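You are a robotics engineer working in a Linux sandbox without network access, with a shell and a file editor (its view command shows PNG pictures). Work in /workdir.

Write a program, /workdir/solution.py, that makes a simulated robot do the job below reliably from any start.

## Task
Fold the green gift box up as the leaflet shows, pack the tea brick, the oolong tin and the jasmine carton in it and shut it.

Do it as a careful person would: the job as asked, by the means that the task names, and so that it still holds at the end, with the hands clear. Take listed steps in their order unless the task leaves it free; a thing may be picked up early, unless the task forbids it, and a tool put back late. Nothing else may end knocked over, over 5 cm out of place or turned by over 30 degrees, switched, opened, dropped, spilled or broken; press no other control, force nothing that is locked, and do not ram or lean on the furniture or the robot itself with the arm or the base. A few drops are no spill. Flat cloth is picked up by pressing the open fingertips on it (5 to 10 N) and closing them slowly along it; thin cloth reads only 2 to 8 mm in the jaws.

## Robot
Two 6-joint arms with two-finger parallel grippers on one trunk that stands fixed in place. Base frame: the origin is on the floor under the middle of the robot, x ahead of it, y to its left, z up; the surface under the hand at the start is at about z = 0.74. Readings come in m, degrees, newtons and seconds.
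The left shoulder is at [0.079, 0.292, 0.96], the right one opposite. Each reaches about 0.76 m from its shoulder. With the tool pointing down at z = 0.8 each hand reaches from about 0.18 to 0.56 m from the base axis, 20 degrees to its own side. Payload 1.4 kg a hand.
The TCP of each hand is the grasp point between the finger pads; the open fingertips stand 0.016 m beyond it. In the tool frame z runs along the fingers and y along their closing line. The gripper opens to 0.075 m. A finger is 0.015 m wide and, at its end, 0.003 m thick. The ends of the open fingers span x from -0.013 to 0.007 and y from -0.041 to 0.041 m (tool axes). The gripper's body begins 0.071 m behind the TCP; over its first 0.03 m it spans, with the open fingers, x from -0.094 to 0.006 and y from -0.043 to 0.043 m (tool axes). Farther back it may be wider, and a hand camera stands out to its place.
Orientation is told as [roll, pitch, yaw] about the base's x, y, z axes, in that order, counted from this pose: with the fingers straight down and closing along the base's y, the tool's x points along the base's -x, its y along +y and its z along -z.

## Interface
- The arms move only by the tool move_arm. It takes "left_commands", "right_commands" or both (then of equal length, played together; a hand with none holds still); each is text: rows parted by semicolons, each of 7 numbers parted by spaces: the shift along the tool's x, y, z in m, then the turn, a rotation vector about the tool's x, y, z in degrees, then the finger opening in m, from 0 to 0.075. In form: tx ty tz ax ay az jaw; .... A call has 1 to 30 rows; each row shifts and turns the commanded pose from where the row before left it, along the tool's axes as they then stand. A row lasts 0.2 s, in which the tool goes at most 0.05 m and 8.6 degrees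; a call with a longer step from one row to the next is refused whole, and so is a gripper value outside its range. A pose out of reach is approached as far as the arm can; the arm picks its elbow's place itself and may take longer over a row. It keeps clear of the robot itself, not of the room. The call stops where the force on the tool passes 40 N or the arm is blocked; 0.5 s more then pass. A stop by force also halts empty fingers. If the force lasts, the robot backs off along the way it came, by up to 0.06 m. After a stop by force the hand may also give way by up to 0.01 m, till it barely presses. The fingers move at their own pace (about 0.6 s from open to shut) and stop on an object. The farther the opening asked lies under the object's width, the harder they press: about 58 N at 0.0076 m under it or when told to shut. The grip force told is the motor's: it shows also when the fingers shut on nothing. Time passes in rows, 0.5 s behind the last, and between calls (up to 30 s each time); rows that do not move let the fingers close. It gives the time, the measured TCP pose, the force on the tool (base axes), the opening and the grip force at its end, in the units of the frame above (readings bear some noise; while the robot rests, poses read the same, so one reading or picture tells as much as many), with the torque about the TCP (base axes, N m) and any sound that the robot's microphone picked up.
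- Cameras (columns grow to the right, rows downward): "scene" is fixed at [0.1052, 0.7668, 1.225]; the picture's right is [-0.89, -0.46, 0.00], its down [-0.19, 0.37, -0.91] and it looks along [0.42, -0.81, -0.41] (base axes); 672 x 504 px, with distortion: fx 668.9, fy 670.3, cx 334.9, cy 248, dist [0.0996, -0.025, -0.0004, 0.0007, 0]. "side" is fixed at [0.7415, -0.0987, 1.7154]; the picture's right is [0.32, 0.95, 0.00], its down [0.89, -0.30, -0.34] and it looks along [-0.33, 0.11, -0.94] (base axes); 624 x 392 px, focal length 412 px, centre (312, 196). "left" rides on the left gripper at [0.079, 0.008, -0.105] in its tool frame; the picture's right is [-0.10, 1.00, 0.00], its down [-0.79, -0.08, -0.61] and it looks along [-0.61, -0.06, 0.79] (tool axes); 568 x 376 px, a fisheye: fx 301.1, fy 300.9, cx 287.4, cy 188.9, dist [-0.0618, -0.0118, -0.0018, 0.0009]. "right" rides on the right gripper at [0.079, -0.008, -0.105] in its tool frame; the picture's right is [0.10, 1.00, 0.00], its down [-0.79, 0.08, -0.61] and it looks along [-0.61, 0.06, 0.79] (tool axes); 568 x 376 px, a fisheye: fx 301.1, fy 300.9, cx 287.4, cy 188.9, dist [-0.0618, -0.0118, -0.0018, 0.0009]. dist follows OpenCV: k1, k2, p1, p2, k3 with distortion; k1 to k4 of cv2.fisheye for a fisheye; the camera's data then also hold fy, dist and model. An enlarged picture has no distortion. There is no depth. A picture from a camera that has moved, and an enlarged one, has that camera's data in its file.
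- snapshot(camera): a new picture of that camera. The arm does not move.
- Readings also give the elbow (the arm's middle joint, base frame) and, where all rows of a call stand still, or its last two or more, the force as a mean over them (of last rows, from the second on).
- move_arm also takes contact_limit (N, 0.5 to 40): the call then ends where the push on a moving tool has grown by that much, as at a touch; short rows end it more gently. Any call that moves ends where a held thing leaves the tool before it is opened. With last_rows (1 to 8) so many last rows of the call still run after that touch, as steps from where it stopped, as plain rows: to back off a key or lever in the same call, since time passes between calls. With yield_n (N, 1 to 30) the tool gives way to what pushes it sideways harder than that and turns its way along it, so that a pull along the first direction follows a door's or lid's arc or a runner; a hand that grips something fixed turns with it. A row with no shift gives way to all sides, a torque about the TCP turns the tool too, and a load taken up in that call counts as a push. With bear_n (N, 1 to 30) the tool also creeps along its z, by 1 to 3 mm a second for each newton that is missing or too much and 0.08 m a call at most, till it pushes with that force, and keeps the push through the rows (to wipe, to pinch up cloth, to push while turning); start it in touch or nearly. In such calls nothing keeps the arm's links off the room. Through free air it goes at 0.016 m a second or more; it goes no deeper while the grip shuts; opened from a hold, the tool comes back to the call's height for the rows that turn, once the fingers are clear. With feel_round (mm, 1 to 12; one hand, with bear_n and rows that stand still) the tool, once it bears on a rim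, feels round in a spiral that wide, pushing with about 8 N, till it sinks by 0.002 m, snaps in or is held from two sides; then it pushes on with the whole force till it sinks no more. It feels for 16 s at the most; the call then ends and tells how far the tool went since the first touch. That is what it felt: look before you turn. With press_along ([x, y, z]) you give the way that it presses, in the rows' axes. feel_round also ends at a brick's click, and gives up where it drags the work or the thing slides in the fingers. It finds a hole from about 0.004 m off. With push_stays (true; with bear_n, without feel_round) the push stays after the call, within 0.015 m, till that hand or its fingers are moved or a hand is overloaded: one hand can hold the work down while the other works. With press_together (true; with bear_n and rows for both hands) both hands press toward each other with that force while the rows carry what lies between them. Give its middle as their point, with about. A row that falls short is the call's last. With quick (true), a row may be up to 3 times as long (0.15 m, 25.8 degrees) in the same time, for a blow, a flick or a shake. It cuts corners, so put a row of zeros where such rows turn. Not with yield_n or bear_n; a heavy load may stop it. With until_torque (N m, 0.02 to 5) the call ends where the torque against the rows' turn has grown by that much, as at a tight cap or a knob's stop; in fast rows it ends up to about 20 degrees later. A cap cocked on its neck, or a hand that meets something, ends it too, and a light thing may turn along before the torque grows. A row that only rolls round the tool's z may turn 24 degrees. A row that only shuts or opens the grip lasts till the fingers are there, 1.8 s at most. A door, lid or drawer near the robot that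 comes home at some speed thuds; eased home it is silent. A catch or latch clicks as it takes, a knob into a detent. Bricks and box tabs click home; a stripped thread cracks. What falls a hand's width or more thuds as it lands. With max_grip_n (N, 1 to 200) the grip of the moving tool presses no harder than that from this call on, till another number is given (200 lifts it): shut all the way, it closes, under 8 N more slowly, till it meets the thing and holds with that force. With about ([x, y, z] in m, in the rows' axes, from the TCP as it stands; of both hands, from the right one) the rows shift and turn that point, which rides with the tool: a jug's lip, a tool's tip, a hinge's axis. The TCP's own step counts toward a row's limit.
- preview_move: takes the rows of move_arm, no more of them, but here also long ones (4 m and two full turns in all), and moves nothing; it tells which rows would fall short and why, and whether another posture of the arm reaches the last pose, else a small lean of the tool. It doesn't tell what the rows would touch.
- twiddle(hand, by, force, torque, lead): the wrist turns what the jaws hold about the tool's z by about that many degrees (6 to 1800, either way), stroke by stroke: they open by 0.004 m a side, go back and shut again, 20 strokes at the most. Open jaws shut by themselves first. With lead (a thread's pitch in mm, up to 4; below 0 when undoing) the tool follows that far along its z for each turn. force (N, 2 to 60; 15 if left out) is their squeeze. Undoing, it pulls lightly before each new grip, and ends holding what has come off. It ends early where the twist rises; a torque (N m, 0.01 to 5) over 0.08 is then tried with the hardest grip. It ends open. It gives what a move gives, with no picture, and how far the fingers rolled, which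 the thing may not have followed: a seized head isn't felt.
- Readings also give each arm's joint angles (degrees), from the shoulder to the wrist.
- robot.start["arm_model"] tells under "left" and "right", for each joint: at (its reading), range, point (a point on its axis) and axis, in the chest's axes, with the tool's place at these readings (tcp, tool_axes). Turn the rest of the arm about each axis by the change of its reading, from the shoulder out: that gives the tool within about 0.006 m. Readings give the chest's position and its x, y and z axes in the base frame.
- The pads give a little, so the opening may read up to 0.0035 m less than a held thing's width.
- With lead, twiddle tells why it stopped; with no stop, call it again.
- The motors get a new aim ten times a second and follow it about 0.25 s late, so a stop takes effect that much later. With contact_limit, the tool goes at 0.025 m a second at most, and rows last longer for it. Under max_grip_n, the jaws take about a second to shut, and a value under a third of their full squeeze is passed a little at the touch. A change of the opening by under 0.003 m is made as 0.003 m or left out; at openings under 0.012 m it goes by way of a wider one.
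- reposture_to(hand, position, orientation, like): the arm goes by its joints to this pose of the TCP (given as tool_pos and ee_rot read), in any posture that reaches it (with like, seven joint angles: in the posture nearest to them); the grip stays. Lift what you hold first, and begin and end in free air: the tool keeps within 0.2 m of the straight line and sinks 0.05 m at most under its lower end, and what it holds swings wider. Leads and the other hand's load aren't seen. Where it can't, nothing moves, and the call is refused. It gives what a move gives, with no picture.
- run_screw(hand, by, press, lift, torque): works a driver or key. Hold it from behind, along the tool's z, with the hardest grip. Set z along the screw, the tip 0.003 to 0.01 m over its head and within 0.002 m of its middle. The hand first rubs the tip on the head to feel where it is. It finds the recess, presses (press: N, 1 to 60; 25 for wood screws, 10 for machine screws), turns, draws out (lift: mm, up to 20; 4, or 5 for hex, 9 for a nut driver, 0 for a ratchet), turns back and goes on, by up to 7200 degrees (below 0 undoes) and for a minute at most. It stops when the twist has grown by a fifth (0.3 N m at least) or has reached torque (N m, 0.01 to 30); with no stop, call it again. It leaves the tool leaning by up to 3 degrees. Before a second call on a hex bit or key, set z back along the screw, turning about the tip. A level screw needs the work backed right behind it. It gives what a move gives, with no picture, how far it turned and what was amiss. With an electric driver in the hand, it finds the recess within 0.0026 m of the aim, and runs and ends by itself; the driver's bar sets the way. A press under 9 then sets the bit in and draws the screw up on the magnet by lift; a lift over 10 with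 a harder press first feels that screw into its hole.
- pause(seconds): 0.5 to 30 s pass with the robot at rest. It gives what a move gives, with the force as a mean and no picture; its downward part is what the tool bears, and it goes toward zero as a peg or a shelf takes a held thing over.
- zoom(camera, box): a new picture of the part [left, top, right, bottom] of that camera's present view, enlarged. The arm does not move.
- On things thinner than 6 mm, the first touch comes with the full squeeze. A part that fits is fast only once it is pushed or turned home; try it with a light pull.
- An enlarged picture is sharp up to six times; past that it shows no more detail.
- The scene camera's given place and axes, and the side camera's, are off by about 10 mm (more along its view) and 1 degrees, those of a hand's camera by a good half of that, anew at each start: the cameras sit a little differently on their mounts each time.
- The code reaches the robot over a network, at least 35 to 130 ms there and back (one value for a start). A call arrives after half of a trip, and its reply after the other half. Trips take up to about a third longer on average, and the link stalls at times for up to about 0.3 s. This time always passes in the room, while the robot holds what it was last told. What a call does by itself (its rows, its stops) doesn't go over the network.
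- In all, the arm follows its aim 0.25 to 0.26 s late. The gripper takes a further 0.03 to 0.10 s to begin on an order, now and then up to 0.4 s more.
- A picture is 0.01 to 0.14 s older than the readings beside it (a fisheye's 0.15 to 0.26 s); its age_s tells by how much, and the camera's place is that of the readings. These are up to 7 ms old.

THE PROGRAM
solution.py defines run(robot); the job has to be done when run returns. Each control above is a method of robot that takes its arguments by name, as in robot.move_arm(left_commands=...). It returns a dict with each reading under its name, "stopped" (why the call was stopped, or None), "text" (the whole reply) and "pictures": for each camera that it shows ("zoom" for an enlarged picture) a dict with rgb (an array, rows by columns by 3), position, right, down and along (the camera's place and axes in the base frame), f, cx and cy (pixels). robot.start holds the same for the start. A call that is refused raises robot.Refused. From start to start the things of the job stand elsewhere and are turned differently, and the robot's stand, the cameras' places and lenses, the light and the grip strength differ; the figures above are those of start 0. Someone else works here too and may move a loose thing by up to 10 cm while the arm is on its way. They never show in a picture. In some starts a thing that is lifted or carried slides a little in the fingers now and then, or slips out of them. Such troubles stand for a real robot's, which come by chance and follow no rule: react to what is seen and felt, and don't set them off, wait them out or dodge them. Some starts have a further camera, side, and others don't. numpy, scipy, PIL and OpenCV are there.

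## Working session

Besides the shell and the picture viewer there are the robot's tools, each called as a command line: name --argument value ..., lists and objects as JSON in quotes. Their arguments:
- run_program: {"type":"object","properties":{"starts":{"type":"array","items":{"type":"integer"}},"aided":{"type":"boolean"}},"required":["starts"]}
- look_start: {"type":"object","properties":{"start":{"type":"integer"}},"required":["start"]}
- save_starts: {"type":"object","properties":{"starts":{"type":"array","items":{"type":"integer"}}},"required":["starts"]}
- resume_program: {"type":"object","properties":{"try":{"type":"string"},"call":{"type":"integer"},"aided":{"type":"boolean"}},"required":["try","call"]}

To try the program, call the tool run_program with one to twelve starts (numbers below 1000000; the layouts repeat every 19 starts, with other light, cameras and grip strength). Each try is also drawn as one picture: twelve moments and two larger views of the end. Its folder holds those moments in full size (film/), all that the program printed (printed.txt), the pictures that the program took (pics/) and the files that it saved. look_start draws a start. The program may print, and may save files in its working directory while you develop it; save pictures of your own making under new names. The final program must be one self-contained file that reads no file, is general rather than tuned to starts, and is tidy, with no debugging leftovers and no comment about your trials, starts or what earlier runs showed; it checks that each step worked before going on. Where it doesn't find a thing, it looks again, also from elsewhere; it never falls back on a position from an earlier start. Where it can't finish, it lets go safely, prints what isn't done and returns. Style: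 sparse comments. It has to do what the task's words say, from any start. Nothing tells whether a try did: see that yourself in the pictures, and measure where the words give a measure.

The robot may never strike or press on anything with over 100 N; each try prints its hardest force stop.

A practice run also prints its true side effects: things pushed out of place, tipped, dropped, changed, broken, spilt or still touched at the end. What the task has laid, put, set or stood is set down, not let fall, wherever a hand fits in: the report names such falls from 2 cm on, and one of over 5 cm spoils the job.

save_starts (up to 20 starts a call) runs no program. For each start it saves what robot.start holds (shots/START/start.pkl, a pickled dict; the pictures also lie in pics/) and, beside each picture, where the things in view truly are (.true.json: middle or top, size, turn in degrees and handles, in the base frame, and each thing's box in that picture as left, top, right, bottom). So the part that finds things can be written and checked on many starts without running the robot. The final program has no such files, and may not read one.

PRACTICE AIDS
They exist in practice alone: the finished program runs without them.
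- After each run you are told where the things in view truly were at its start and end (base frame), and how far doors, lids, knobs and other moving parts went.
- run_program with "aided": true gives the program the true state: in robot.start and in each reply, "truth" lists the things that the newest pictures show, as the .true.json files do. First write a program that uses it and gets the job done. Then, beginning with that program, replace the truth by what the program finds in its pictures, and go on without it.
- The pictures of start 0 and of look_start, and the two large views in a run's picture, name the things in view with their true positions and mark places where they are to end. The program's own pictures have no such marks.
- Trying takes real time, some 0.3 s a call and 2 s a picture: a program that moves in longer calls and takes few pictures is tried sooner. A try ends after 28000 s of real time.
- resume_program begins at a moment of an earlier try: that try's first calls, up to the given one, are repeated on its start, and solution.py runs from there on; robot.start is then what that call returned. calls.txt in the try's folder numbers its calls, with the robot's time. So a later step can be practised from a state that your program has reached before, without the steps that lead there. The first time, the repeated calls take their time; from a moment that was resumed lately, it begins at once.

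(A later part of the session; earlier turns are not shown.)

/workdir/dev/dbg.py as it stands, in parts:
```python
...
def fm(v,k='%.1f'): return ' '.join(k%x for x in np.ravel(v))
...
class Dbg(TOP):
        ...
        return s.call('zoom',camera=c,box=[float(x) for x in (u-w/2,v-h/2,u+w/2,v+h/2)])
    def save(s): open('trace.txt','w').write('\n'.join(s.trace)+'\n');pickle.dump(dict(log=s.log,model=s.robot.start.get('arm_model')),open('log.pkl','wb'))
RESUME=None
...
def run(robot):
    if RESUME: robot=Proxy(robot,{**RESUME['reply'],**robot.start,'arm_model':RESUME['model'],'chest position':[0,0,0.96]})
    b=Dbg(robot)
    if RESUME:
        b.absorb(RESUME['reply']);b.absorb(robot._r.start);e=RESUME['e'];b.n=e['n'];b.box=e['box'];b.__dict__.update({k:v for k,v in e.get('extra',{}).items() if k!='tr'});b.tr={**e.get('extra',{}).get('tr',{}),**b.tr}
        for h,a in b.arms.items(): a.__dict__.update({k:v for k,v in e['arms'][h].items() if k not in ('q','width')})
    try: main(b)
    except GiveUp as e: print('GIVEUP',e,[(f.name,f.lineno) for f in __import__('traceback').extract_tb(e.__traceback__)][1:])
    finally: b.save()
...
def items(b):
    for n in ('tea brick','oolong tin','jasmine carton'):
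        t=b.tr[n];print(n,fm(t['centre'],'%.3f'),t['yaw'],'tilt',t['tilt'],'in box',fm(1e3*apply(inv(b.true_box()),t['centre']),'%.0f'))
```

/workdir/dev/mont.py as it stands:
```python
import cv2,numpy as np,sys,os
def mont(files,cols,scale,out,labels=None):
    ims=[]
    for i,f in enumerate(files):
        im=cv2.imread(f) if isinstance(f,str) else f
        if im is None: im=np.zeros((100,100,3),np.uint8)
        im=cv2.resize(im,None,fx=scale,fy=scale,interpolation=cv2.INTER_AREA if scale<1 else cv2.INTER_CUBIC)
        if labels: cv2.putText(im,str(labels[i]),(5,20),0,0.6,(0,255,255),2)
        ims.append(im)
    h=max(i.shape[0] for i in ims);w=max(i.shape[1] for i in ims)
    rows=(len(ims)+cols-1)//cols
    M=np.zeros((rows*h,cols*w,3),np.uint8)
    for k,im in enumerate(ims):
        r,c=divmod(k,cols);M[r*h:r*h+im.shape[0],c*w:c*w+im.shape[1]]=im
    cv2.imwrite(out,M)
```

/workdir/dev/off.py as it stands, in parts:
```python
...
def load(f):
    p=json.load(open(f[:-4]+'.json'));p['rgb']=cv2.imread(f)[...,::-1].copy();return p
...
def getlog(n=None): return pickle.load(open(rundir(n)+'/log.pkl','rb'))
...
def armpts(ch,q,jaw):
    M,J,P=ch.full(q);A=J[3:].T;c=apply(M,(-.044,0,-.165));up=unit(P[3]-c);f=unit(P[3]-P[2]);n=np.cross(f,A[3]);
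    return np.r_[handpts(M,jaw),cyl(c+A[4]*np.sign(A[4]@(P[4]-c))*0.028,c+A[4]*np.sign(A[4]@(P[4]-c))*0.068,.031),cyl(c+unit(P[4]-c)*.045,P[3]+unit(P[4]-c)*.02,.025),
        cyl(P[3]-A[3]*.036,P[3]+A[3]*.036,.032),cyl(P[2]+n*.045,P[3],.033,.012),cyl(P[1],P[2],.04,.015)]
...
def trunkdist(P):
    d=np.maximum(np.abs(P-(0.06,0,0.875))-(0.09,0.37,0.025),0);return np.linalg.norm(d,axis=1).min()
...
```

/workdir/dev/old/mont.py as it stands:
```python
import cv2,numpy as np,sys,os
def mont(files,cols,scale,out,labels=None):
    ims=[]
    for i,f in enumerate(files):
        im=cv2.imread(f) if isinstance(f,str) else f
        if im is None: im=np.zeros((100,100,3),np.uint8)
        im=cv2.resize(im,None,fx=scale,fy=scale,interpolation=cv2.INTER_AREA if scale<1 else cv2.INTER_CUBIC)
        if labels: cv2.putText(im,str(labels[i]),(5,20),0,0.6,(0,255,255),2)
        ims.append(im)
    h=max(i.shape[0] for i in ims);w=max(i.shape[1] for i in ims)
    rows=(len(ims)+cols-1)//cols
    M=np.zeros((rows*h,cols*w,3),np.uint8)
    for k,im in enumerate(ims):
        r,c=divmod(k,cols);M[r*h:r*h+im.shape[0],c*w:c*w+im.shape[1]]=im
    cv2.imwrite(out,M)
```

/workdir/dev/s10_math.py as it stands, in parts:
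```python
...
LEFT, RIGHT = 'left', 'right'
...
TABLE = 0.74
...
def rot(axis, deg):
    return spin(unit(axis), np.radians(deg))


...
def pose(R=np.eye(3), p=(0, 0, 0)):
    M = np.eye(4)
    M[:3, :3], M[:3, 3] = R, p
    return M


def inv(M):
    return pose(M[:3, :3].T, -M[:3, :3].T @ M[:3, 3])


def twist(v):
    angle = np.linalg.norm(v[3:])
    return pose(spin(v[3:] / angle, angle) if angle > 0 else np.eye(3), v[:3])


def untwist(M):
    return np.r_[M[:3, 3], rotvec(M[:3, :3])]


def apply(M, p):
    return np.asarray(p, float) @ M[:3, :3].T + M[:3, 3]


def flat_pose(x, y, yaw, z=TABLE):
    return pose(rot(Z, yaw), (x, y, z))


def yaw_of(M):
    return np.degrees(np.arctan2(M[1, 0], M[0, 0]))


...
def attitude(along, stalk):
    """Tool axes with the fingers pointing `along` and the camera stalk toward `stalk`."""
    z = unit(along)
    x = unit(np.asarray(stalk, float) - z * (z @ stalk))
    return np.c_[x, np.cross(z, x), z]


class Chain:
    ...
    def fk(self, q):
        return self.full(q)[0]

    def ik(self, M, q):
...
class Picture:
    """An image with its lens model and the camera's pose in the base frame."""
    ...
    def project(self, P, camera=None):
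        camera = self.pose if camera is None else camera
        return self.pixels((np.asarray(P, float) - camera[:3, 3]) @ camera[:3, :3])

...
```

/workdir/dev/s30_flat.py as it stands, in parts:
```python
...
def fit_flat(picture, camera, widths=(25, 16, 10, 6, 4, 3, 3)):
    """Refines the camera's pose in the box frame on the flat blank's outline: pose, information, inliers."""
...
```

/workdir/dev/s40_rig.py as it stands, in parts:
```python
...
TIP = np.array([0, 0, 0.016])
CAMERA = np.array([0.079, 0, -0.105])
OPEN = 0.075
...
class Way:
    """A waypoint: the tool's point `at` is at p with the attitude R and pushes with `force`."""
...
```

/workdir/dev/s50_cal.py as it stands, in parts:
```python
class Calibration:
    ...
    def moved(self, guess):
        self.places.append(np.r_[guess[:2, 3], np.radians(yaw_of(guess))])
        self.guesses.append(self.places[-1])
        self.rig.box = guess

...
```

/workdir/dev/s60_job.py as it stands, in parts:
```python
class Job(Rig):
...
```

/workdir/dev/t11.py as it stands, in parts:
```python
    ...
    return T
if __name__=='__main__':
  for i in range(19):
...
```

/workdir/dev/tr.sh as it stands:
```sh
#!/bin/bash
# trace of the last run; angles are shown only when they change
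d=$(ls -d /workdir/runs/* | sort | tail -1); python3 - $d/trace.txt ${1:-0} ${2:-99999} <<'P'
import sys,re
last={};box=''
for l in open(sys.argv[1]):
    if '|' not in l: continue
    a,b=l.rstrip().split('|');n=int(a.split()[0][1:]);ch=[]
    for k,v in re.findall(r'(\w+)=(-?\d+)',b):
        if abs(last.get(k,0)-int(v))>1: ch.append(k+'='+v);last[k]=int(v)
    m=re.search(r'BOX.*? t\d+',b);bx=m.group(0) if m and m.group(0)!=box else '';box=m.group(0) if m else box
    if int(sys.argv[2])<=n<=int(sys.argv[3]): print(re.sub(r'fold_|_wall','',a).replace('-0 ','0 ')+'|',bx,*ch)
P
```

run_program --starts '[0,2,16]' --aided true

```text
start 0: the program ran to its end; ended at 176 s after 113 calls; force stops 0; side effects: none; picture: runs/071_start0/film.png
truly, at the start (base frame, m): green gift box middle [0.4, 0.003, 0.741], turned -146.0 degrees; tea brick middle [0.49, 0.307, 0.75], turned 99.0 degrees; green gift box inside top [0.403, 0.0, 0.743], turned -146.0 degrees; oolong tin middle [0.44, 0.221, 0.751], turned -76.0 degrees; jasmine carton middle [0.355, -0.276, 0.751], turned 75.0 degrees; green gift box right outer wall middle [0.299, -0.065, 0.741], turned to -0.0 degrees (shut 90.0, open 0.0); green gift box right back ear middle [0.352, -0.128, 0.741], turned to 0.0 degrees (shut 90.0, open 0.0); green gift box right wall top middle [0.272, -0.083, 0.741], turned to -0.0 degrees (shut 90.0, open 0.0); green gift box right inner wall middle [0.246, -0.101, 0.741], turned to -0.0 degrees (shut 90.0, open 0.0); green gift box front wall middle [0.354, 0.072, 0.741], turned to 0.0 degrees (shut 90.0, open 0.0); green gift box left front ear middle [0.449, 0.135, 0.741], turned to -0.0 degrees (shut 90.0, open 0.0); green gift box right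 front ear middle [0.26, 0.007, 0.741], turned to -0.0 degrees (shut 90.0, open 0.0); green gift box back wall middle [0.447, -0.065, 0.741], turned to -0.0 degrees (shut 90.0, open 0.0); green gift box right lid wing middle [0.408, -0.191, 0.741], turned to 0.0 degrees (shut 90.0, open 0.0); green gift box left outer wall middle [0.502, 0.072, 0.741], turned to -0.0 degrees (shut 90.0, open 0.0); green gift box lid middle [0.493, -0.133, 0.741], turned to -0.0 degrees (shut 90.0, open 0.0)
truly, at the end (base frame, m): green gift box middle [0.398, -0.004, 0.742], turned -172.0 degrees; tea brick middle [0.489, 0.402, 0.75], turned 90.0 degrees; green gift box inside top [0.399, -0.008, 0.743], turned -172.0 degrees; oolong tin middle [0.37, 0.402, 0.751], turned -90.0 degrees; jasmine carton middle [0.371, -0.443, 0.751], turned 89.0 degrees; green gift box right lid wing middle [0.318, -0.181, 0.742], turned to 0.2 degrees (shut 90.0, open 0.0); green gift box tuck flap middle [0.43, -0.244, 0.742], turned to 0.3 degrees (shut 90.0, open 0.0); green gift box lid middle [0.42, -0.167, 0.741], turned to 0.0 degrees (shut 90.0, open 0.0); green gift box right back ear middle [0.296, -0.1, 0.742], turned to 0.1 degrees (shut 90.0, open 0.0); green gift box back wall middle [0.409, -0.086, 0.742], turned to -0.0 degrees (shut 90.0, open 0.0); green gift box front wall middle [0.387, 0.078, 0.741], turned to 0.0 degrees (shut 90.0, open 0.0); green gift box left lid wing middle [0.522, -0.153, 0.742], turned to 0.1 degrees (shut 90.0, open 0.0); green gift box right front ear middle [0.275, 0.062, 0.742], turned to 0.2 degrees (shut 90.0, open 0.0); green gift box left front ear middle [0.5, 0.092, 0.742], turned to 0.0 degrees (shut 90.0, open 0.0); green gift box right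 outer wall middle [0.277, -0.02, 0.742], turned to 0.0 degrees (shut 90.0, open 0.0); green gift box left back ear middle [0.522, -0.069, 0.742], turned to 0.1 degrees (shut 90.0, open 0.0)
truly, parts that move: green gift box right outer wall turns from 90 (shut) to 0 (open) degrees: -0 at the start, -0 to -0 on the way, 0 at the end; green gift box right back ear turns from 90 (shut) to 0 (open) degrees: 0 at the start, 0 to 0.1 on the way, 0.1 at the end; green gift box right wall top turns from 90 (shut) to 0 (open) degrees: -0 at the start, -0 to -0 on the way, -0 at the end; green gift box right inner wall turns from 90 (shut) to 0 (open) degrees: -0 at the start, -0 to -0 on the way, -0 at the end; green gift box front wall turns from 90 (shut) to 0 (open) degrees: 0 at the start, 0 to 0 on the way, 0 at the end; green gift box left front ear turns from 90 (shut) to 0 (open) degrees: -0 at the start, -0 to -0 on the way, 0 at the end; green gift box right front ear turns from 90 (shut) to 0 (open) degrees: -0 at the start, -0 to 0.2 on the way, 0.2 at the end; green gift box back wall turns from 90 (shut) to 0 (open) degrees: -0 at the start, -0.1 to -0 on the way, -0 at the end
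#21 items 0.490 0.307 99 | 0.440 0.221 -76 | 0.355 -0.276 75
#33 items 0.489 0.402 90 | 0.440 0.221 -76 | 0.355 -0.276 75
#45 items 0.489 0.402 90 | 0.440 0.221 -76 | 0.371 -0.443 89
#57 items 0.489 0.402 90 | 0.370 0.402 -90 | 0.371 -0.443 89
GIVEUP the blank could not be slid into place [('main', 1399), ('place_blank', 1359), ('place_blank', 1190), ('repeat', 1129)]

start 2: the program ran to its end; ended at 30 s after 21 calls; force stops 0; side effects: none; picture: runs/071_start2/film.png
truly, at the start (base frame, m): green gift box middle [0.314, 0.013, 0.741], turned -115.0 degrees; tea brick middle [0.266, 0.402, 0.75], turned 121.0 degrees; green gift box inside top [0.318, 0.011, 0.743], turned -115.0 degrees; oolong tin middle [0.302, 0.262, 0.751], turned 94.0 degrees; jasmine carton middle [0.434, -0.25, 0.751], turned -177.0 degrees; green gift box right outer wall middle [0.262, -0.098, 0.741], turned to -0.0 degrees (shut 90.0, open 0.0); green gift box right front ear middle [0.192, -0.055, 0.741], turned to -0.0 degrees (shut 90.0, open 0.0); green gift box right wall top middle [0.248, -0.127, 0.741], turned to 0.0 degrees (shut 90.0, open 0.0); green gift box left front ear middle [0.289, 0.15, 0.741], turned to -0.0 degrees (shut 90.0, open 0.0); green gift box front wall middle [0.239, 0.048, 0.741], turned to 0.0 degrees (shut 90.0, open 0.0); green gift box left inner wall middle [0.394, 0.182, 0.741], turned to 0.0 degrees (shut 90.0, open 0.0); green gift box right back ear middle [0.339, -0.125, 0.741], turned to 0.0 degrees (shut 90.0, open 0.0); green gift box left wall top middle [0.38, 0.153, 0.741], turned to 0.0 degrees (shut 90.0, open 0.0); green gift box right inner wall middle [0.234, -0.156, 0.741], turned to 0.0 degrees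 (shut 90.0, open 0.0); green gift box back wall middle [0.389, -0.023, 0.741], turned to -0.0 degrees (shut 90.0, open 0.0); green gift box left outer wall middle [0.367, 0.124, 0.741], turned to -0.0 degrees (shut 90.0, open 0.0)
truly, at the end (base frame, m): green gift box middle [0.314, 0.013, 0.741], turned -115.0 degrees; tea brick middle [0.266, 0.402, 0.75], turned 121.0 degrees; green gift box inside top [0.318, 0.011, 0.743], turned -115.0 degrees; oolong tin middle [0.302, 0.262, 0.751], turned 94.0 degrees; jasmine carton middle [0.434, -0.25, 0.751], turned -177.0 degrees; green gift box left inner wall middle [0.394, 0.182, 0.741], turned to 0.0 degrees (shut 90.0, open 0.0); green gift box left wall top middle [0.38, 0.153, 0.741], turned to 0.0 degrees (shut 90.0, open 0.0); green gift box left outer wall middle [0.367, 0.124, 0.741], turned to -0.0 degrees (shut 90.0, open 0.0); green gift box left front ear middle [0.289, 0.15, 0.741], turned to -0.0 degrees (shut 90.0, open 0.0); green gift box right back ear middle [0.339, -0.125, 0.741], turned to 0.0 degrees (shut 90.0, open 0.0); green gift box right lid wing middle [0.419, -0.151, 0.741], turned to 0.0 degrees (shut 90.0, open 0.0); green gift box right inner wall middle [0.234, -0.156, 0.741], turned to 0.0 degrees (shut 90.0, open 0.0); green gift box right wall top middle [0.248, -0.127, 0.741], turned to 0.0 degrees (shut 90.0, open 0.0); green gift box right outer wall middle [0.262, -0.098, 0.741], turned to -0.0 degrees (shut 90.0, open 0.0); green gift box left back ear middle [0.437, 0.081, 0.741], turned to 0.0 degrees (shut 90.0, open 0.0); green gift box lid middle [0.463, -0.058, 0.741], turned to -0.0 degrees (shut 90.0, open 0.0)
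truly, parts that move: green gift box right outer wall turns from 90 (shut) to 0 (open) degrees: -0 at the start, -0 to -0 on the way, -0 at the end; green gift box right front ear turns from 90 (shut) to 0 (open) degrees: -0 at the start, -0 to -0 on the way, -0 at the end; green gift box right wall top turns from 90 (shut) to 0 (open) degrees: 0 at the start, 0 to 0 on the way, 0 at the end; green gift box left front ear turns from 90 (shut) to 0 (open) degrees: -0 at the start, -0 to -0 on the way, -0 at the end; green gift box front wall turns from 90 (shut) to 0 (open) degrees: 0 at the start, 0 to 0 on the way, 0 at the end; green gift box left inner wall turns from 90 (shut) to 0 (open) degrees: 0 at the start, 0 to 0 on the way, 0 at the end; green gift box right back ear turns from 90 (shut) to 0 (open) degrees: 0 at the start, 0 to 0 on the way, 0 at the end; green gift box left wall top turns from 90 (shut) to 0 (open) degrees: 0 at the start, 0 to 0 on the way, 0 at the end
TEXT #19 ['right hand out of reach, approached as far as the arm can: row 18 (row 18: joint 4 at its end (1 is at the shoulder); short by 0.006 m and 2.0 degrees)']
TEXT #20 ['right hand out of reach, approached as far as the arm can: row 1 (row 1: joint 4 at its end (1 is at the shoulder); short by 0.006 m and 1.0 degrees)']
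TEXT #21 ['right hand out of reach, approached as far as the arm can: row 1 (row 1: joint 4 at its end (1 is at the shoulder); short by 0.004 m and 1.0 degrees)']
GIVEUP the way of the right hand is blocked [('main', 1399), ('survey', 1138), ('calibrate', 644), ('park', 612), ('travel', 603)]

start 16: the program ran to its end; ended at 19 s after 14 calls; force stops 0; side effects: none; picture: runs/071_start16/film.png
truly, at the start (base frame, m): green gift box middle [0.438, 0.034, 0.741], turned -65.0 degrees; tea brick middle [0.368, 0.323, 0.75], turned -80.0 degrees; green gift box inside top [0.441, 0.036, 0.743], turned -65.0 degrees; oolong tin middle [0.623, 0.285, 0.751], turned -4.0 degrees; jasmine carton middle [0.481, -0.369, 0.751], turned 85.0 degrees; green gift box right front ear middle [0.411, -0.103, 0.741], turned to -0.0 degrees (shut 90.0, open 0.0); green gift box left inner wall middle [0.36, 0.204, 0.741], turned to 0.0 degrees (shut 90.0, open 0.0); green gift box left wall top middle [0.373, 0.175, 0.741], turned to 0.0 degrees (shut 90.0, open 0.0); green gift box front wall middle [0.363, 0.0, 0.741], turned to 0.0 degrees (shut 90.0, open 0.0); green gift box left outer wall middle [0.386, 0.146, 0.741], turned to -0.0 degrees (shut 90.0, open 0.0); green gift box left front ear middle [0.316, 0.103, 0.741], turned to -0.0 degrees (shut 90.0, open 0.0); green gift box left back ear middle [0.464, 0.172, 0.741], turned to 0.0 degrees (shut 90.0, open 0.0); green gift box right outer wall middle [0.489, -0.077, 0.741], turned to -0.0 degrees (shut 90.0, open 0.0); green gift box right wall top middle [0.503, -0.106, 0.741], turned to 0.0 degrees (shut 90.0, open 0.0); green gift box right inner wall middle [0.516, -0.135,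 0.741], turned to 0.0 degrees (shut 90.0, open 0.0); green gift box left lid wing middle [0.544, 0.197, 0.741], turned to 0.0 degrees (shut 90.0, open 0.0)
truly, at the end (base frame, m): green gift box middle [0.438, 0.034, 0.741], turned -65.0 degrees; tea brick middle [0.368, 0.323, 0.75], turned -80.0 degrees; green gift box inside top [0.441, 0.036, 0.743], turned -65.0 degrees; oolong tin middle [0.623, 0.285, 0.751], turned -4.0 degrees; jasmine carton middle [0.481, -0.369, 0.751], turned 85.0 degrees; green gift box left inner wall middle [0.36, 0.204, 0.741], turned to 0.0 degrees (shut 90.0, open 0.0); green gift box left wall top middle [0.373, 0.175, 0.741], turned to 0.0 degrees (shut 90.0, open 0.0); green gift box left outer wall middle [0.386, 0.146, 0.741], turned to -0.0 degrees (shut 90.0, open 0.0); green gift box left front ear middle [0.316, 0.103, 0.741], turned to -0.0 degrees (shut 90.0, open 0.0); green gift box left back ear middle [0.464, 0.172, 0.741], turned to 0.0 degrees (shut 90.0, open 0.0); green gift box right front ear middle [0.411, -0.103, 0.741], turned to -0.0 degrees (shut 90.0, open 0.0); green gift box right inner wall middle [0.516, -0.135, 0.741], turned to 0.0 degrees (shut 90.0, open 0.0); green gift box right wall top middle [0.503, -0.106, 0.741], turned to 0.0 degrees (shut 90.0, open 0.0); green gift box right outer wall middle [0.489, -0.077, 0.741], turned to -0.0 degrees (shut 90.0, open 0.0); green gift box left lid wing middle [0.544, 0.197, 0.741], turned to 0.0 degrees (shut 90.0, open 0.0); green gift box front wall middle [0.363, 0.0, 0.741], turned to 0.0 degrees (shut 90.0, open 0.0)
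truly, parts that move: green gift box right front ear turns from 90 (shut) to 0 (open) degrees: -0 at the start, -0 to -0 on the way, -0 at the end; green gift box left inner wall turns from 90 (shut) to 0 (open) degrees: 0 at the start, 0 to 0 on the way, 0 at the end; green gift box left wall top turns from 90 (shut) to 0 (open) degrees: 0 at the start, 0 to 0 on the way, 0 at the end; green gift box front wall turns from 90 (shut) to 0 (open) degrees: 0 at the start, 0 to 0 on the way, 0 at the end; green gift box left outer wall turns from 90 (shut) to 0 (open) degrees: -0 at the start, -0 to -0 on the way, -0 at the end; green gift box left front ear turns from 90 (shut) to 0 (open) degrees: -0 at the start, -0 to -0 on the way, -0 at the end; green gift box left back ear turns from 90 (shut) to 0 (open) degrees: 0 at the start, 0 to 0 on the way, 0 at the end; green gift box right outer wall turns from 90 (shut) to 0 (open) degrees: -0 at the start, -0 to -0 on the way, -0 at the end
TEXT #12 ['left hand out of reach, approached as far as the arm can: row 18 (row 18: joint 4 at its end (1 is at the shoulder); short by 0.009 m and 4.0 degrees)']
TEXT #13 ['left hand out of reach, approached as far as the arm can: row 1 (row 1: joint 4 at its end (1 is at the shoulder); short by 0.008 m and 2.0 degrees)']
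TEXT #14 ['left hand out of reach, approached as far as the arm can: row 1 (row 1: joint 4 at its end (1 is at the shoulder); short by 0.006 m and 2.0 degrees)']
GIVEUP the way of the left hand is blocked [('main', 1399), ('survey', 1138), ('calibrate', 644), ('park', 612), ('travel', 603)]
```

```bash
cd /workdir/dev; cat > t17.py <<'P'
from off import *
a=ARMS[LEFT]
for eye in ((.29,.30,.35),(.26,.27,.35),(.24,.25,.36),(.27,.25,.33),(.22,.27,.33),(.25,.22,.35)):
  for sn,st in (('-X',-X),('-X+.4Y',-X+.4*Y),('-X-.4Y',-X-.4*Y)):
    e=np.array(eye)+TABLE*Z;w=Way(attitude((0.385,0,TABLE+.05)-e,st)@rot(Y,18),e,jaw=OPEN,at=CAMERA)
    q,m=a.chain.ik(w.pose,a.chain.rest);P=armpts(a.chain,q,.075)
    print(eye,sn,'%.0f'%(m*1e3),fm(np.degrees(q),'%.0f'),'tip',fm(apply(w.pose,TIP),'%.2f'),'ymin %.2f'%P[:,1].min(),'trunk %.2f'%trunkdist(P[np.linalg.norm(P[:,:2]-(.07,.3),axis=1)>.11]))
P
python3 t17.py; ./tr.sh | head -0; sed -n 1,200p ../runs/071_start0/calls.txt | sed -n '58,113p' | cut -c1-100 | head -30
```

```text
(0.29, 0.3, 0.35) -X 0 -6 23 82 88 46 -13 tip 0.36 0.21 1.00 ymin 0.18 trunk 0.19
(0.29, 0.3, 0.35) -X+.4Y 0 -1 20 80 87 51 -22 tip 0.36 0.20 1.01 ymin 0.17 trunk 0.22
(0.29, 0.3, 0.35) -X-.4Y 0 -10 25 86 87 43 -5 tip 0.36 0.22 0.99 ymin 0.19 trunk 0.19
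(0.26, 0.27, 0.35) -X 0 -2 12 94 77 48 -3 tip 0.34 0.19 1.00 ymin 0.16 trunk 0.20
(0.26, 0.27, 0.35) -X+.4Y 0 4 9 91 76 54 -12 tip 0.34 0.18 1.01 ymin 0.15 trunk 0.21
(0.26, 0.27, 0.35) -X-.4Y 0 -7 13 99 75 44 6 tip 0.34 0.20 0.99 ymin 0.17 trunk 0.18
(0.24, 0.25, 0.36) -X 0 2 5 98 73 51 4 tip 0.32 0.18 1.01 ymin 0.14 trunk 0.19
(0.24, 0.25, 0.36) -X+.4Y 0 9 3 94 73 58 -6 tip 0.32 0.17 1.02 ymin 0.13 trunk 0.20
(0.24, 0.25, 0.36) -X-.4Y 0 -4 5 104 71 46 13 tip 0.32 0.18 1.00 ymin 0.16 trunk 0.17
(0.27, 0.25, 0.33) -X 0 2 14 96 70 48 2 tip 0.35 0.17 0.98 ymin 0.14 trunk 0.19
(0.27, 0.25, 0.33) -X+.4Y 0 8 11 94 70 54 -8 tip 0.35 0.16 0.99 ymin 0.12 trunk 0.19
(0.27, 0.25, 0.33) -X-.4Y 0 -3 15 101 68 43 11 tip 0.35 0.18 0.97 ymin 0.15 trunk 0.19
(0.22, 0.27, 0.33) -X 0 -4 1 110 67 46 -1 tip 0.31 0.19 0.99 ymin 0.16 trunk 0.17
(0.22, 0.27, 0.33) -X+.4Y 0 3 -3 107 66 53 -10 tip 0.31 0.18 1.00 ymin 0.15 trunk 0.17
(0.22, 0.27, 0.33) -X-.4Y 0 -9 3 114 66 41 7 tip 0.31 0.20 0.98 ymin 0.17 trunk 0.15
(0.25, 0.22, 0.35) -X 0 8 7 98 67 54 11 tip 0.33 0.15 0.99 ymin 0.12 trunk 0.19
(0.25, 0.22, 0.35) -X+.4Y 0 15 6 94 69 62 -1 tip 0.33 0.14 1.00 ymin 0.10 trunk 0.20
(0.25, 0.22, 0.35) -X-.4Y 0 2 6 105 64 49 21 tip 0.33 0.16 0.99 ymin 0.13 trunk 0.18
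58 81.5 s move_arm
59 82.7 s move_arm
60 86.8 s move_arm
61 88.8 s move_arm
62 90.6 s move_arm
63 92.6 s move_arm
64 92.8 s snapshot
65 93.1 s snapshot
66 96.2 s move_arm
67 97.7 s move_arm
68 100.0 s move_arm
69 102.2 s move_arm
70 104.0 s move_arm
71 106.0 s move_arm
72 106.1 s snapshot
73 106.5 s snapshot
74 109.7 s move_arm
75 111.3 s move_arm
76 113.6 s move_arm
77 115.8 s move_arm
78 117.7 s move_arm
79 119.7 s move_arm
80 119.8 s snapshot
81 120.4 s snapshot
82 123.7 s move_arm
83 125.1 s move_arm
84 127.3 s move_arm
85 129.6 s move_arm
86 131.4 s move_arm
87 133.4 s move_armException ignored on flushing sys.stdout:
BrokenPipeError: [Errno 32] Broken pipe
```

```bash
cd /workdir/dev; grep -n "slide" ../runs/071_start0/trace.txt | cut -c1-150 | head -30; python3 - <<'P'
from off import *
L=pickle.load(open('/workdir/runs/071_start0/log.pkl','rb'))['log']
for e in L:
    if e['control']=='snapshot' and e['n']>55:
        t=e['extra']['tr']['green gift box'];print(e['n'],e['args'],fm(e['box'][:3,3]*1e3,'%.0f'),'%.0f'%yaw_of(e['box']),t['centre'],t['yaw'])
P
```

```text
38:#58 slide_blank:667 l 0 -79 17 f -0 0 -1 g0 r 59 190 18 f -0 -0 -1 g0 | BOX -0 -2 -0 y-0 t0 
39:#59 slide_blank:668 l 1 -88 2 f 1 2 -7 g0 r 67 192 1 f -1 -1 -5 g0 | BOX -0 -2 -0 y-0 t0 
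40:#60 slide_blank:670 l -39 -73 2 f -1 2 -5 g0 r 160 128 4 f 1 -4 -6 g0 | BOX 3 4 1 y-24 t0 
41:#61 slide_blank:672 l -38 -74 58 f -0 -1 2 g0 r 161 126 61 f 1 1 2 g0 | BOX 2 3 -0 y-25 t0 
44:#66 slide_blank:667 l -0 -79 16 f 0 -0 -0 g0 r -1 160 19 f -0 -1 -2 g0 | BOX -5 -0 -0 y-1 t0 
45:#67 slide_blank:668 l 3 -83 5 f -0 2 -8 g0 r 2 162 9 f -1 -2 -9 g0 | BOX -5 -0 1 y-1 t0 
46:#68 slide_blank:670 l -1 -86 5 f -3 1 -7 g0 r 8 160 10 f 4 -2 -7 g0 | BOX -5 -0 -0 y-1 t0 
47:#69 slide_blank:672 l 2 -85 62 f -0 -1 2 g0 r 9 160 67 f 0 1 1 g0 | BOX -4 -0 1 y-1 t0 
50:#74 slide_blank:667 l -2 -78 18 f -0 0 -1 g0 r -2 159 18 f 0 -0 -1 g0 | BOX -5 -0 1 y-0 t0 
51:#75 slide_blank:668 l 3 -83 6 f -0 2 -8 g0 r 1 162 11 f -2 -3 -10 g0 | BOX -5 -0 1 y-0 t0 
52:#76 slide_blank:670 l -1 -85 6 f -4 1 -8 g0 r 4 161 12 f 3 -3 -8 g0 | BOX -5 -0 1 y-0 t0 
53:#77 slide_blank:672 l 2 -83 64 f -0 -2 2 g0 r 5 161 69 f 0 1 1 g0 | BOX -5 -0 1 y-1 t0 
56:#82 slide_blank:667 l -0 -79 18 f -0 0 -1 g0 r -1 161 18 f -0 -1 -2 g0 | BOX -5 0 1 y-1 t0 
57:#83 slide_blank:668 l 2 -83 7 f -0 3 -9 g0 r -0 162 12 f -1 -3 -10 g0 | BOX -5 0 1 y-1 t0 
58:#84 slide_blank:670 l -1 -85 7 f -4 1 -8 g0 r 3 160 13 f 4 -3 -8 g0 | BOX -5 0 1 y-1 t0 
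59:#85 slide_blank:672 l 1 -84 64 f -0 -1 1 g0 r 5 160 71 f -0 0 1 g0 | BOX -4 1 1 y-1 t0 
62:#90 slide_blank:667 l -2 -79 17 f 0 -0 -1 g0 r -2 159 19 f -0 -1 -2 g0 | BOX -4 1 1 y-1 t0 
63:#91 slide_blank:668 l 2 -82 8 f -1 3 -9 g0 r 1 161 13 f -2 -3 -10 g0 | BOX -4 1 1 y-1 t0 
64:#92 slide_blank:670 l -1 -84 7 f -3 1 -8 g0 r 3 160 13 f 3 -3 -9 g0 | BOX -4 -0 1 y-1 t0 
65:#93 slide_blank:672 l 1 -83 64 f -0 -1 2 g0 r 4 161 71 f 0 0 1 g0 | BOX -4 -0 1 y-1 t0 
68:#98 slide_blank:667 l -1 -78 17 f -0 0 -1 g0 r -2 158 18 f -0 -0 -1 g0 | BOX -5 -1 1 y-1 t0 
69:#99 slide_blank:668 l 2 -82 8 f -0 3 -9 g0 r -0 161 13 f -1 -3 -10 g0 | BOX -5 -1 1 y-1 t0 
70:#100 slide_blank:670 l -1 -84 7 f -4 1 -8 g0 r 3 160 13 f 3 -3 -9 g0 | BOX -5 -1 1 y-1 t0 
71:#101 slide_blank:672 l 1 -83 64 f -0 -1 2 g0 r 4 161 70 f 0 0 1 g0 | BOX -5 -1 1 y-1 t0 
74:#106 slide_blank:667 l -0 -78 17 f -0 0 -1 g0 r -1 159 18 f 0 -0 -1 g0 | BOX -5 -0 1 y-1 t0 
75:#107 slide_blank:668 l 2 -82 8 f -0 3 -9 g0 r -1 160 13 f -1 -3 -10 g0 | BOX -5 -0 1 y-1 t0 
76:#108 slide_blank:670 l -1 -84 7 f -4 1 -8 g0 r 2 160 13 f 3 -3 -9 g0 | BOX -5 -0 1 y-1 t0 
77:#109 slide_blank:672 l 1 -83 65 f -0 -1 2 g0 r 4 158 70 f 1 1 2 g0 | BOX -4 1 1 y-1 t0 
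56 {'camera': 'left'} 401 1 740 -146 [0.4, 0.003, 0.741] -146.0
57 {'camera': 'right'} 401 1 740 -146 [0.4, 0.003, 0.741] -146.0
64 {'camera': 'left'} 398 -2 740 -177 [0.401, -0.003, 0.741] -171.0
65 {'camera': 'right'} 398 -1 740 -170 [0.401, -0.003, 0.741] -171.0
72 {'camera': 'left'} 397 -2 740 -172 [0.4, -0.003, 0.742] -171.0
73 {'camera': 'right'} 395 -3 740 -171 [0.4, -0.003, 0.742] -171.0
80 {'camera': 'left'} 396 -2 740 -172 [0.4, -0.003, 0.742] -172.0
81 {'camera': 'right'} 395 -3 740 -171 [0.4, -0.003, 0.742] -172.0
88 {'camera': 'left'} 395 -2 740 -172 [0.399, -0.004, 0.742] -172.0
89 {'camera': 'right'} 395 -4 740 -171 [0.399, -0.004, 0.742] -172.0
96 {'camera': 'left'} 395 -2 740 -173 [0.399, -0.003, 0.742] -172.0
97 {'camera': 'right'} 395 -4 740 -171 [0.399, -0.003, 0.742] -172.0
104 {'camera': 'left'} 395 -2 740 -173 [0.399, -0.003, 0.742] -172.0
105 {'camera': 'right'} 394 -3 740 -171 [0.399, -0.003, 0.742] -172.0
112 {'camera': 'left'} 395 -2 740 -173 [0.398, -0.004, 0.742] -172.0
113 {'camera': 'right'} 394 -4 740 -172 [0.398, -0.004, 0.742] -172.0
```

```bash
cd /workdir/dev; cat > t18.py <<'P'
from off import *
class Rb:
    def __init__(s,st): s.start=st
def replay(run):
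    L=getlog(run);st={**L['log'][0]['reply'],'arm_model':L['model'],'chest position':[0,0,.96]}
    return L['log'],st
if __name__=='__main__':
    L=pickle.load(open('/workdir/runs/071_start0/log.pkl','rb'))['log']
    for e in L:
        if e['n'] in (20,58,66,74,106): print(e['n'],*[h[0]+' '+fm(np.degrees(a['offset']))+' m '+fm(a['mount'][:3]*1e3,'%.0f')+' '+fm(np.degrees(a['mount'][3:])) for h,a in e['arms'].items()],sep=' | ')
    print([ (e['n'],e['args']['camera'][0],fm(np.degrees(e['arms'][e['args']['camera']]['q']),'%.0f')) for e in L[:66] if e['control']=='snapshot' and e['args']['camera'] in ARMS and (e['n']<20 or e['n']>60)])
    print([os.path.basename(f) for f in sorted(glob.glob('/workdir/runs/071_start0/pics/*.png'))])
P
python3 t18.py; python3 - <<'P'
import sys;sys.path.insert(0,'/workdir/dev')
from mont import *
import glob
f=sorted(glob.glob('/workdir/runs/071_start0/pics/*.png'))
f=[x for x in f if 'left' in x or 'right' in x]
g=f[2:4]+f[12:13]+f[-2:]+f[15:16]
mont([cv2.imread(x) for x in g],3,1,'/workdir/view/a.png',[x.split('/')[-1] for x in g])
P
```

```text
20 | l -1.3 0.6 -0.7 1.5 -1.1 0.6 m -1 2 -11 -0.3 0.1 0.1 | r 1.1 0.8 -1.0 0.5 4.4 -1.6 m -7 -8 -1 -0.4 -0.1 0.2
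58 | l -1.3 0.6 -0.7 1.5 -1.1 0.6 m -1 2 -11 -0.3 0.1 0.1 | r 1.1 0.8 -1.0 0.5 4.4 -1.6 m -7 -8 -1 -0.4 -0.1 0.2
66 | l -1.6 -0.6 0.5 1.4 -1.3 0.5 m -1 1 -7 -0.2 0.2 0.2 | r 1.0 -0.6 -0.6 1.6 4.0 -2.0 m -9 -11 6 -0.1 -0.2 0.1
74 | l -1.7 -0.9 0.7 1.4 -1.4 0.4 m -1 1 -5 -0.2 0.2 0.2 | r 1.0 -1.0 -0.4 1.7 3.9 -2.1 m -10 -12 8 -0.0 -0.2 0.1
106 | l -1.8 -1.1 0.8 1.5 -1.4 0.2 m -1 1 -4 -0.1 0.3 0.3 | r 0.8 -1.4 -0.2 1.8 3.8 -2.2 m -10 -12 9 0.1 -0.2 0.1
[(4, 'l', '-5 23 82 87 46 -13'), (5, 'r', '-6 23 82 87 46 -13'), (7, 'l', '28 29 117 11 62 15'), (9, 'l', '37 44 84 41 79 -21'), (11, 'l', '45 42 80 47 102 -80'), (14, 'r', '15 21 129 14 58 1'), (16, 'r', '25 34 97 42 72 -32'), (18, 'r', '34 30 99 39 94 -90'), (64, 'l', '-4 23 83 86 48 -13'), (65, 'r', '-6 22 83 87 42 -11')]
['000_left.png', '000_right.png', '000_scene.png', '000_side.png', '003_scene.png', '004_left.png', '005_right.png', '007_left.png', '010_left.png', '012_left.png', '016_right.png', '018_right.png', '021_right.png', '023_left.png', '024_right.png', '027_left.png', '038_left.png', '039_right.png', '041_right.png', '053_left.png', '054_right.png', '056_left.png', '068_left.png', '069_right.png', '078_left.png', '079_right.png', '088_left.png', '089_right.png', '098_left.png', '099_right.png', '108_left.png', '109_right.png', '118_left.png', '119_right.png', '127_left.png', '128_right.png', '136_left.png', '137_right.png']
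```

View /workdir/view/a.png

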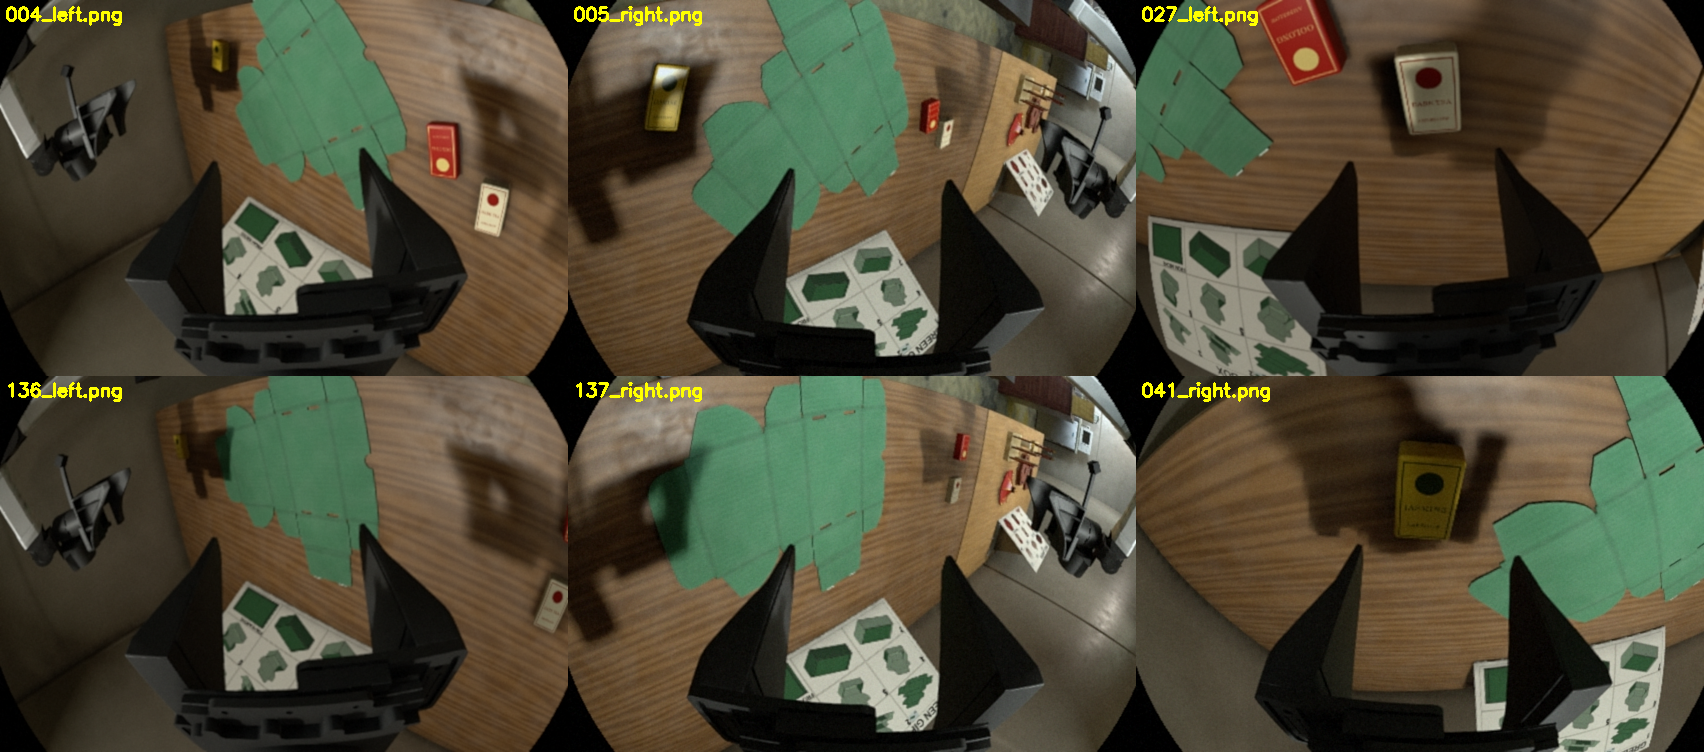

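```bash
cd /workdir/dev; cat > t19.py <<'P'
from off import *
def rd(name): return glob.glob('/workdir/runs/'+name+'*')[0]
def shots(name):
    "[(log entry, picture data)] for all pictures of a run"
    d=rd(name);L=pickle.load(open(d+'/log.pkl','rb'));E=[e for e in L['log'] if e['control'] in('snapshot','zoom')]
    F=sorted([f for f in glob.glob(d+'/pics/*.png') if not os.path.basename(f).startswith('000')],key=lambda s:int(os.path.basename(s).split('_')[0]))
    assert len(E)==len(F),(len(E),len(F))
    return L,list(zip(E,F))
class Rb:
    def __init__(s,L): s.start={**L['log'][0]['reply'],'arm_model':L['model'],'chest position':[0,0,.96]}
if __name__=='__main__':
  L,S=shots('071_start0');j=Job(Rb(L));t=L['log'][5]['extra']['tr']['green gift box'];j.calibration.moved(flat_pose(*t['centre'][:2],t['yaw']))
  V={}
  for e,f in S:
    h=e['args']['camera']
    if h in ARMS and e['n']<22:
        a=j.arms[h];a.q=e['arms'][h]['q'];p=Picture(load(f));fin=L['log'][20]['arms'][h]
        cam=inv(j.box)@a.chain.fk(a.q+fin['offset'])@inv(a.chain.fk(a.q))@p.pose@twist(fin['mount']);c,info,n=fit_flat(p,cam);c,info,n=fit_flat(p,c,(8,5,3,3))
        V[e['n']]=h,a.q,p,c,info;d=untwist(inv(cam)@c);print(e['n'],h,n,'d',fm(d[:3]*1e3),fm(np.degrees(d[3:]),'%.2f'),'sd',fm(np.sqrt(np.diag(np.linalg.inv(info)))*1e3))
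P
python3 t19.py; cat stiff.py cal3.py
```

```text
4 left 480 d -1.0 0.3 2.7 -0.12 -0.62 0.64 sd 1.2 1.1 0.8 2.0 2.1 1.3
5 right 471 d 5.2 -6.2 1.7 -0.65 0.33 0.12 sd 0.7 0.7 0.4 1.6 1.3 1.4
7 left 429 d 1.2 0.4 -2.6 0.17 -0.30 0.34 sd 0.3 0.3 0.2 0.9 1.0 0.7
9 left 396 d 1.2 -1.1 -2.3 0.07 -0.27 0.29 sd 0.4 0.2 0.1 0.9 1.2 0.6
11 left 368 d -0.5 -1.2 -0.0 -0.18 -0.32 0.25 sd 0.4 0.5 0.2 1.7 1.4 0.9
14 right 401 d 4.1 -2.3 0.7 -0.20 -0.28 0.17 sd 0.2 0.2 0.2 0.8 0.7 0.7
16 right 440 d 3.9 0.3 -0.1 -0.18 -0.60 0.40 sd 0.2 0.2 0.1 0.8 0.8 0.6
18 right 413 d -0.8 2.7 1.6 0.14 0.11 0.38 sd 0.4 0.3 0.2 1.1 1.4 0.6
20 left 472 d -1.6 0.5 1.8 -0.17 -0.57 0.62 sd 1.2 1.1 0.8 2.0 2.1 1.3
21 right 438 d 4.8 -6.9 1.8 -0.58 0.46 0.01 sd 0.7 0.8 0.4 1.6 1.3 1.5
from dv import *
K=[0,1,3,4,5,6];E=[];Tq=[];V=[];GG=[]
for run in (3,4,5,6):
    L=pickle.load(open(rundir(run)+'/log.pkl','rb'));S=L[0][2]
    for h in ('left','right'):
        ch=Chain(S['arm_model'][h],np.array([0,0,0.96]));bad=False
        for n,kw,r,cmd in L:
            if n!='move': continue
            if h+' hand out of reach' in r['text']: bad=True
            if bad: continue
            q0=np.radians(np.array(r[h+'_joint angles'])[K]);q=ch.ik(T(rpy2R(r[h+'_ee_rot']),r[h+'_tool_pos']),q0)[0];qc=ch.ik(cmd[h],q0)[0]
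            J=ch.fk(q,True)[1];E.append(qc-q);Tq.append(-J.T@np.r_[r[h+'_contact_force'],r[h+'_wrist_torque']])
E=np.array(E);Tq=np.array(Tq)
import PIL.Image
ims=[]
for j in range(6):
    k=(E[:,j]@Tq[:,j])/(E[:,j]@E[:,j]);print(j,'k',k,'corr',np.corrcoef(E[:,j],Tq[:,j])[0,1],'e deg pct',np.degrees(np.percentile(E[:,j],[1,10,50,90,99])).round(2))
    im=np.full((300,300,3),255,np.uint8);se=np.abs(E[:,j]).max();st=np.abs(Tq[:,j]).max()
    for e,t in zip(E[:,j],Tq[:,j]): cv2.circle(im,(int(150+140*e/se),int(150-140*t/st)),2,(0,0,0),-1)
    cv2.putText(im,'%.2fdeg %.2fNm'%(np.degrees(se),st),(5,290),0,0.6,(0,0,255));ims.append(im)
mont(ims,6,1,'../view/a.png')
from dv import *
from scipy.optimize import least_squares
run=int(sys.argv[1]);D=pickle.load(open(f'cal_{run}.pkl','rb'));L=pickle.load(open(rundir(run)+'/log.pkl','rb'));S=L[0][2]
st=int(rundir(run).split('start')[1]);K=[0,1,3,4,5,6];o={'B':startbox(st%19).round(5).tolist()}
for h in D:
    ch=Chain(S['arm_model'][h],np.array([0,0,0.96]));d=[x for x in D[h] if x['n']>200]
    Q=np.array([ch.ik(T(rpy2R(x['r'][h+'_ee_rot']),x['r'][h+'_tool_pos']),np.radians(np.array(x['r'][h+'_joint angles'])[K]))[0] for x in d])
    mounts=[inv(ch.fk(q))@x['nom'] for q,x in zip(Q,d)]
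    def res(x):
        e=[inv(dd['M'])@ch.fk(q+x[:6])@mt@T(rv(x[9:]),x[6:9]) for q,dd,mt in zip(Q,d,mounts)]
        return np.r_[np.ravel([np.r_[a[:3,3]/0.0007,logR(a[:3,:3])/0.003] for a in e]),x[:6]/0.05,x[6:9]/[.004,.004,.012],x[9:]/0.008]
    s=least_squares(res,np.zeros(12),loss='soft_l1');o[h]=np.degrees(s.x[:6]).round(3).tolist();o[h+'_mount']=s.x[6:].round(5).tolist();print(h,len(d),s.cost,o[h],s.x[6:9]*1e3,np.degrees(s.x[9:]))
open('cals.py','a').write(f'CAL[{st}]={o}\n')
```

```bash
cd /workdir/dev; cat > t20.py <<'P'
from t19 import *
def apexes(pics,cam):
    top=np.max([cv2.GaussianBlur(p.rgb.astype(np.float32).sum(2),(0,0),.7) for p in pics],0);return top
ims=[]
for name in ('018','071_start0','071_start2'):
    L,S=shots(name);j=Job(Rb(L));fin=L['log'][-1]['arms']
    for h in ARMS:
        P=[(e,Picture(load(f))) for e,f in S if e['args']['camera']==h and e['arms'][h]['width']>.074]
        if not P: continue
        e,p=P[0];a=j.arms[h];cam=inv(a.chain.fk(e['arms'][h]['q']))@p.pose@twist(fin[h]['mount'])
        top=apexes([x[1] for x in P[:3]],cam)
        for s in (-1,1):
            uv=p.project([(.0055,s*.0375,.016),(.0055,s*.040,.016),(-.006,s*.0375,.016)],cam);u,v=uv[0].astype(int)
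            c=cv2.resize(np.clip(top[v-14:v+26,u-16:u+16]/top[v-14:v+26,u-16:u+16].max()*255,0,255).astype(np.uint8),None,fx=4,fy=4,interpolation=cv2.INTER_NEAREST);c=cv2.cvtColor(c,cv2.COLOR_GRAY2BGR)
            for x in uv: cv2.circle(c,tuple(((x-(u-16,v-14))*4).astype(int).tolist()),2,(0,0,255),-1)
            ims.append(c)
mont(ims,12,1,'/workdir/view/a.png')
P
python3 t20.py
```

```text
(no output)
```

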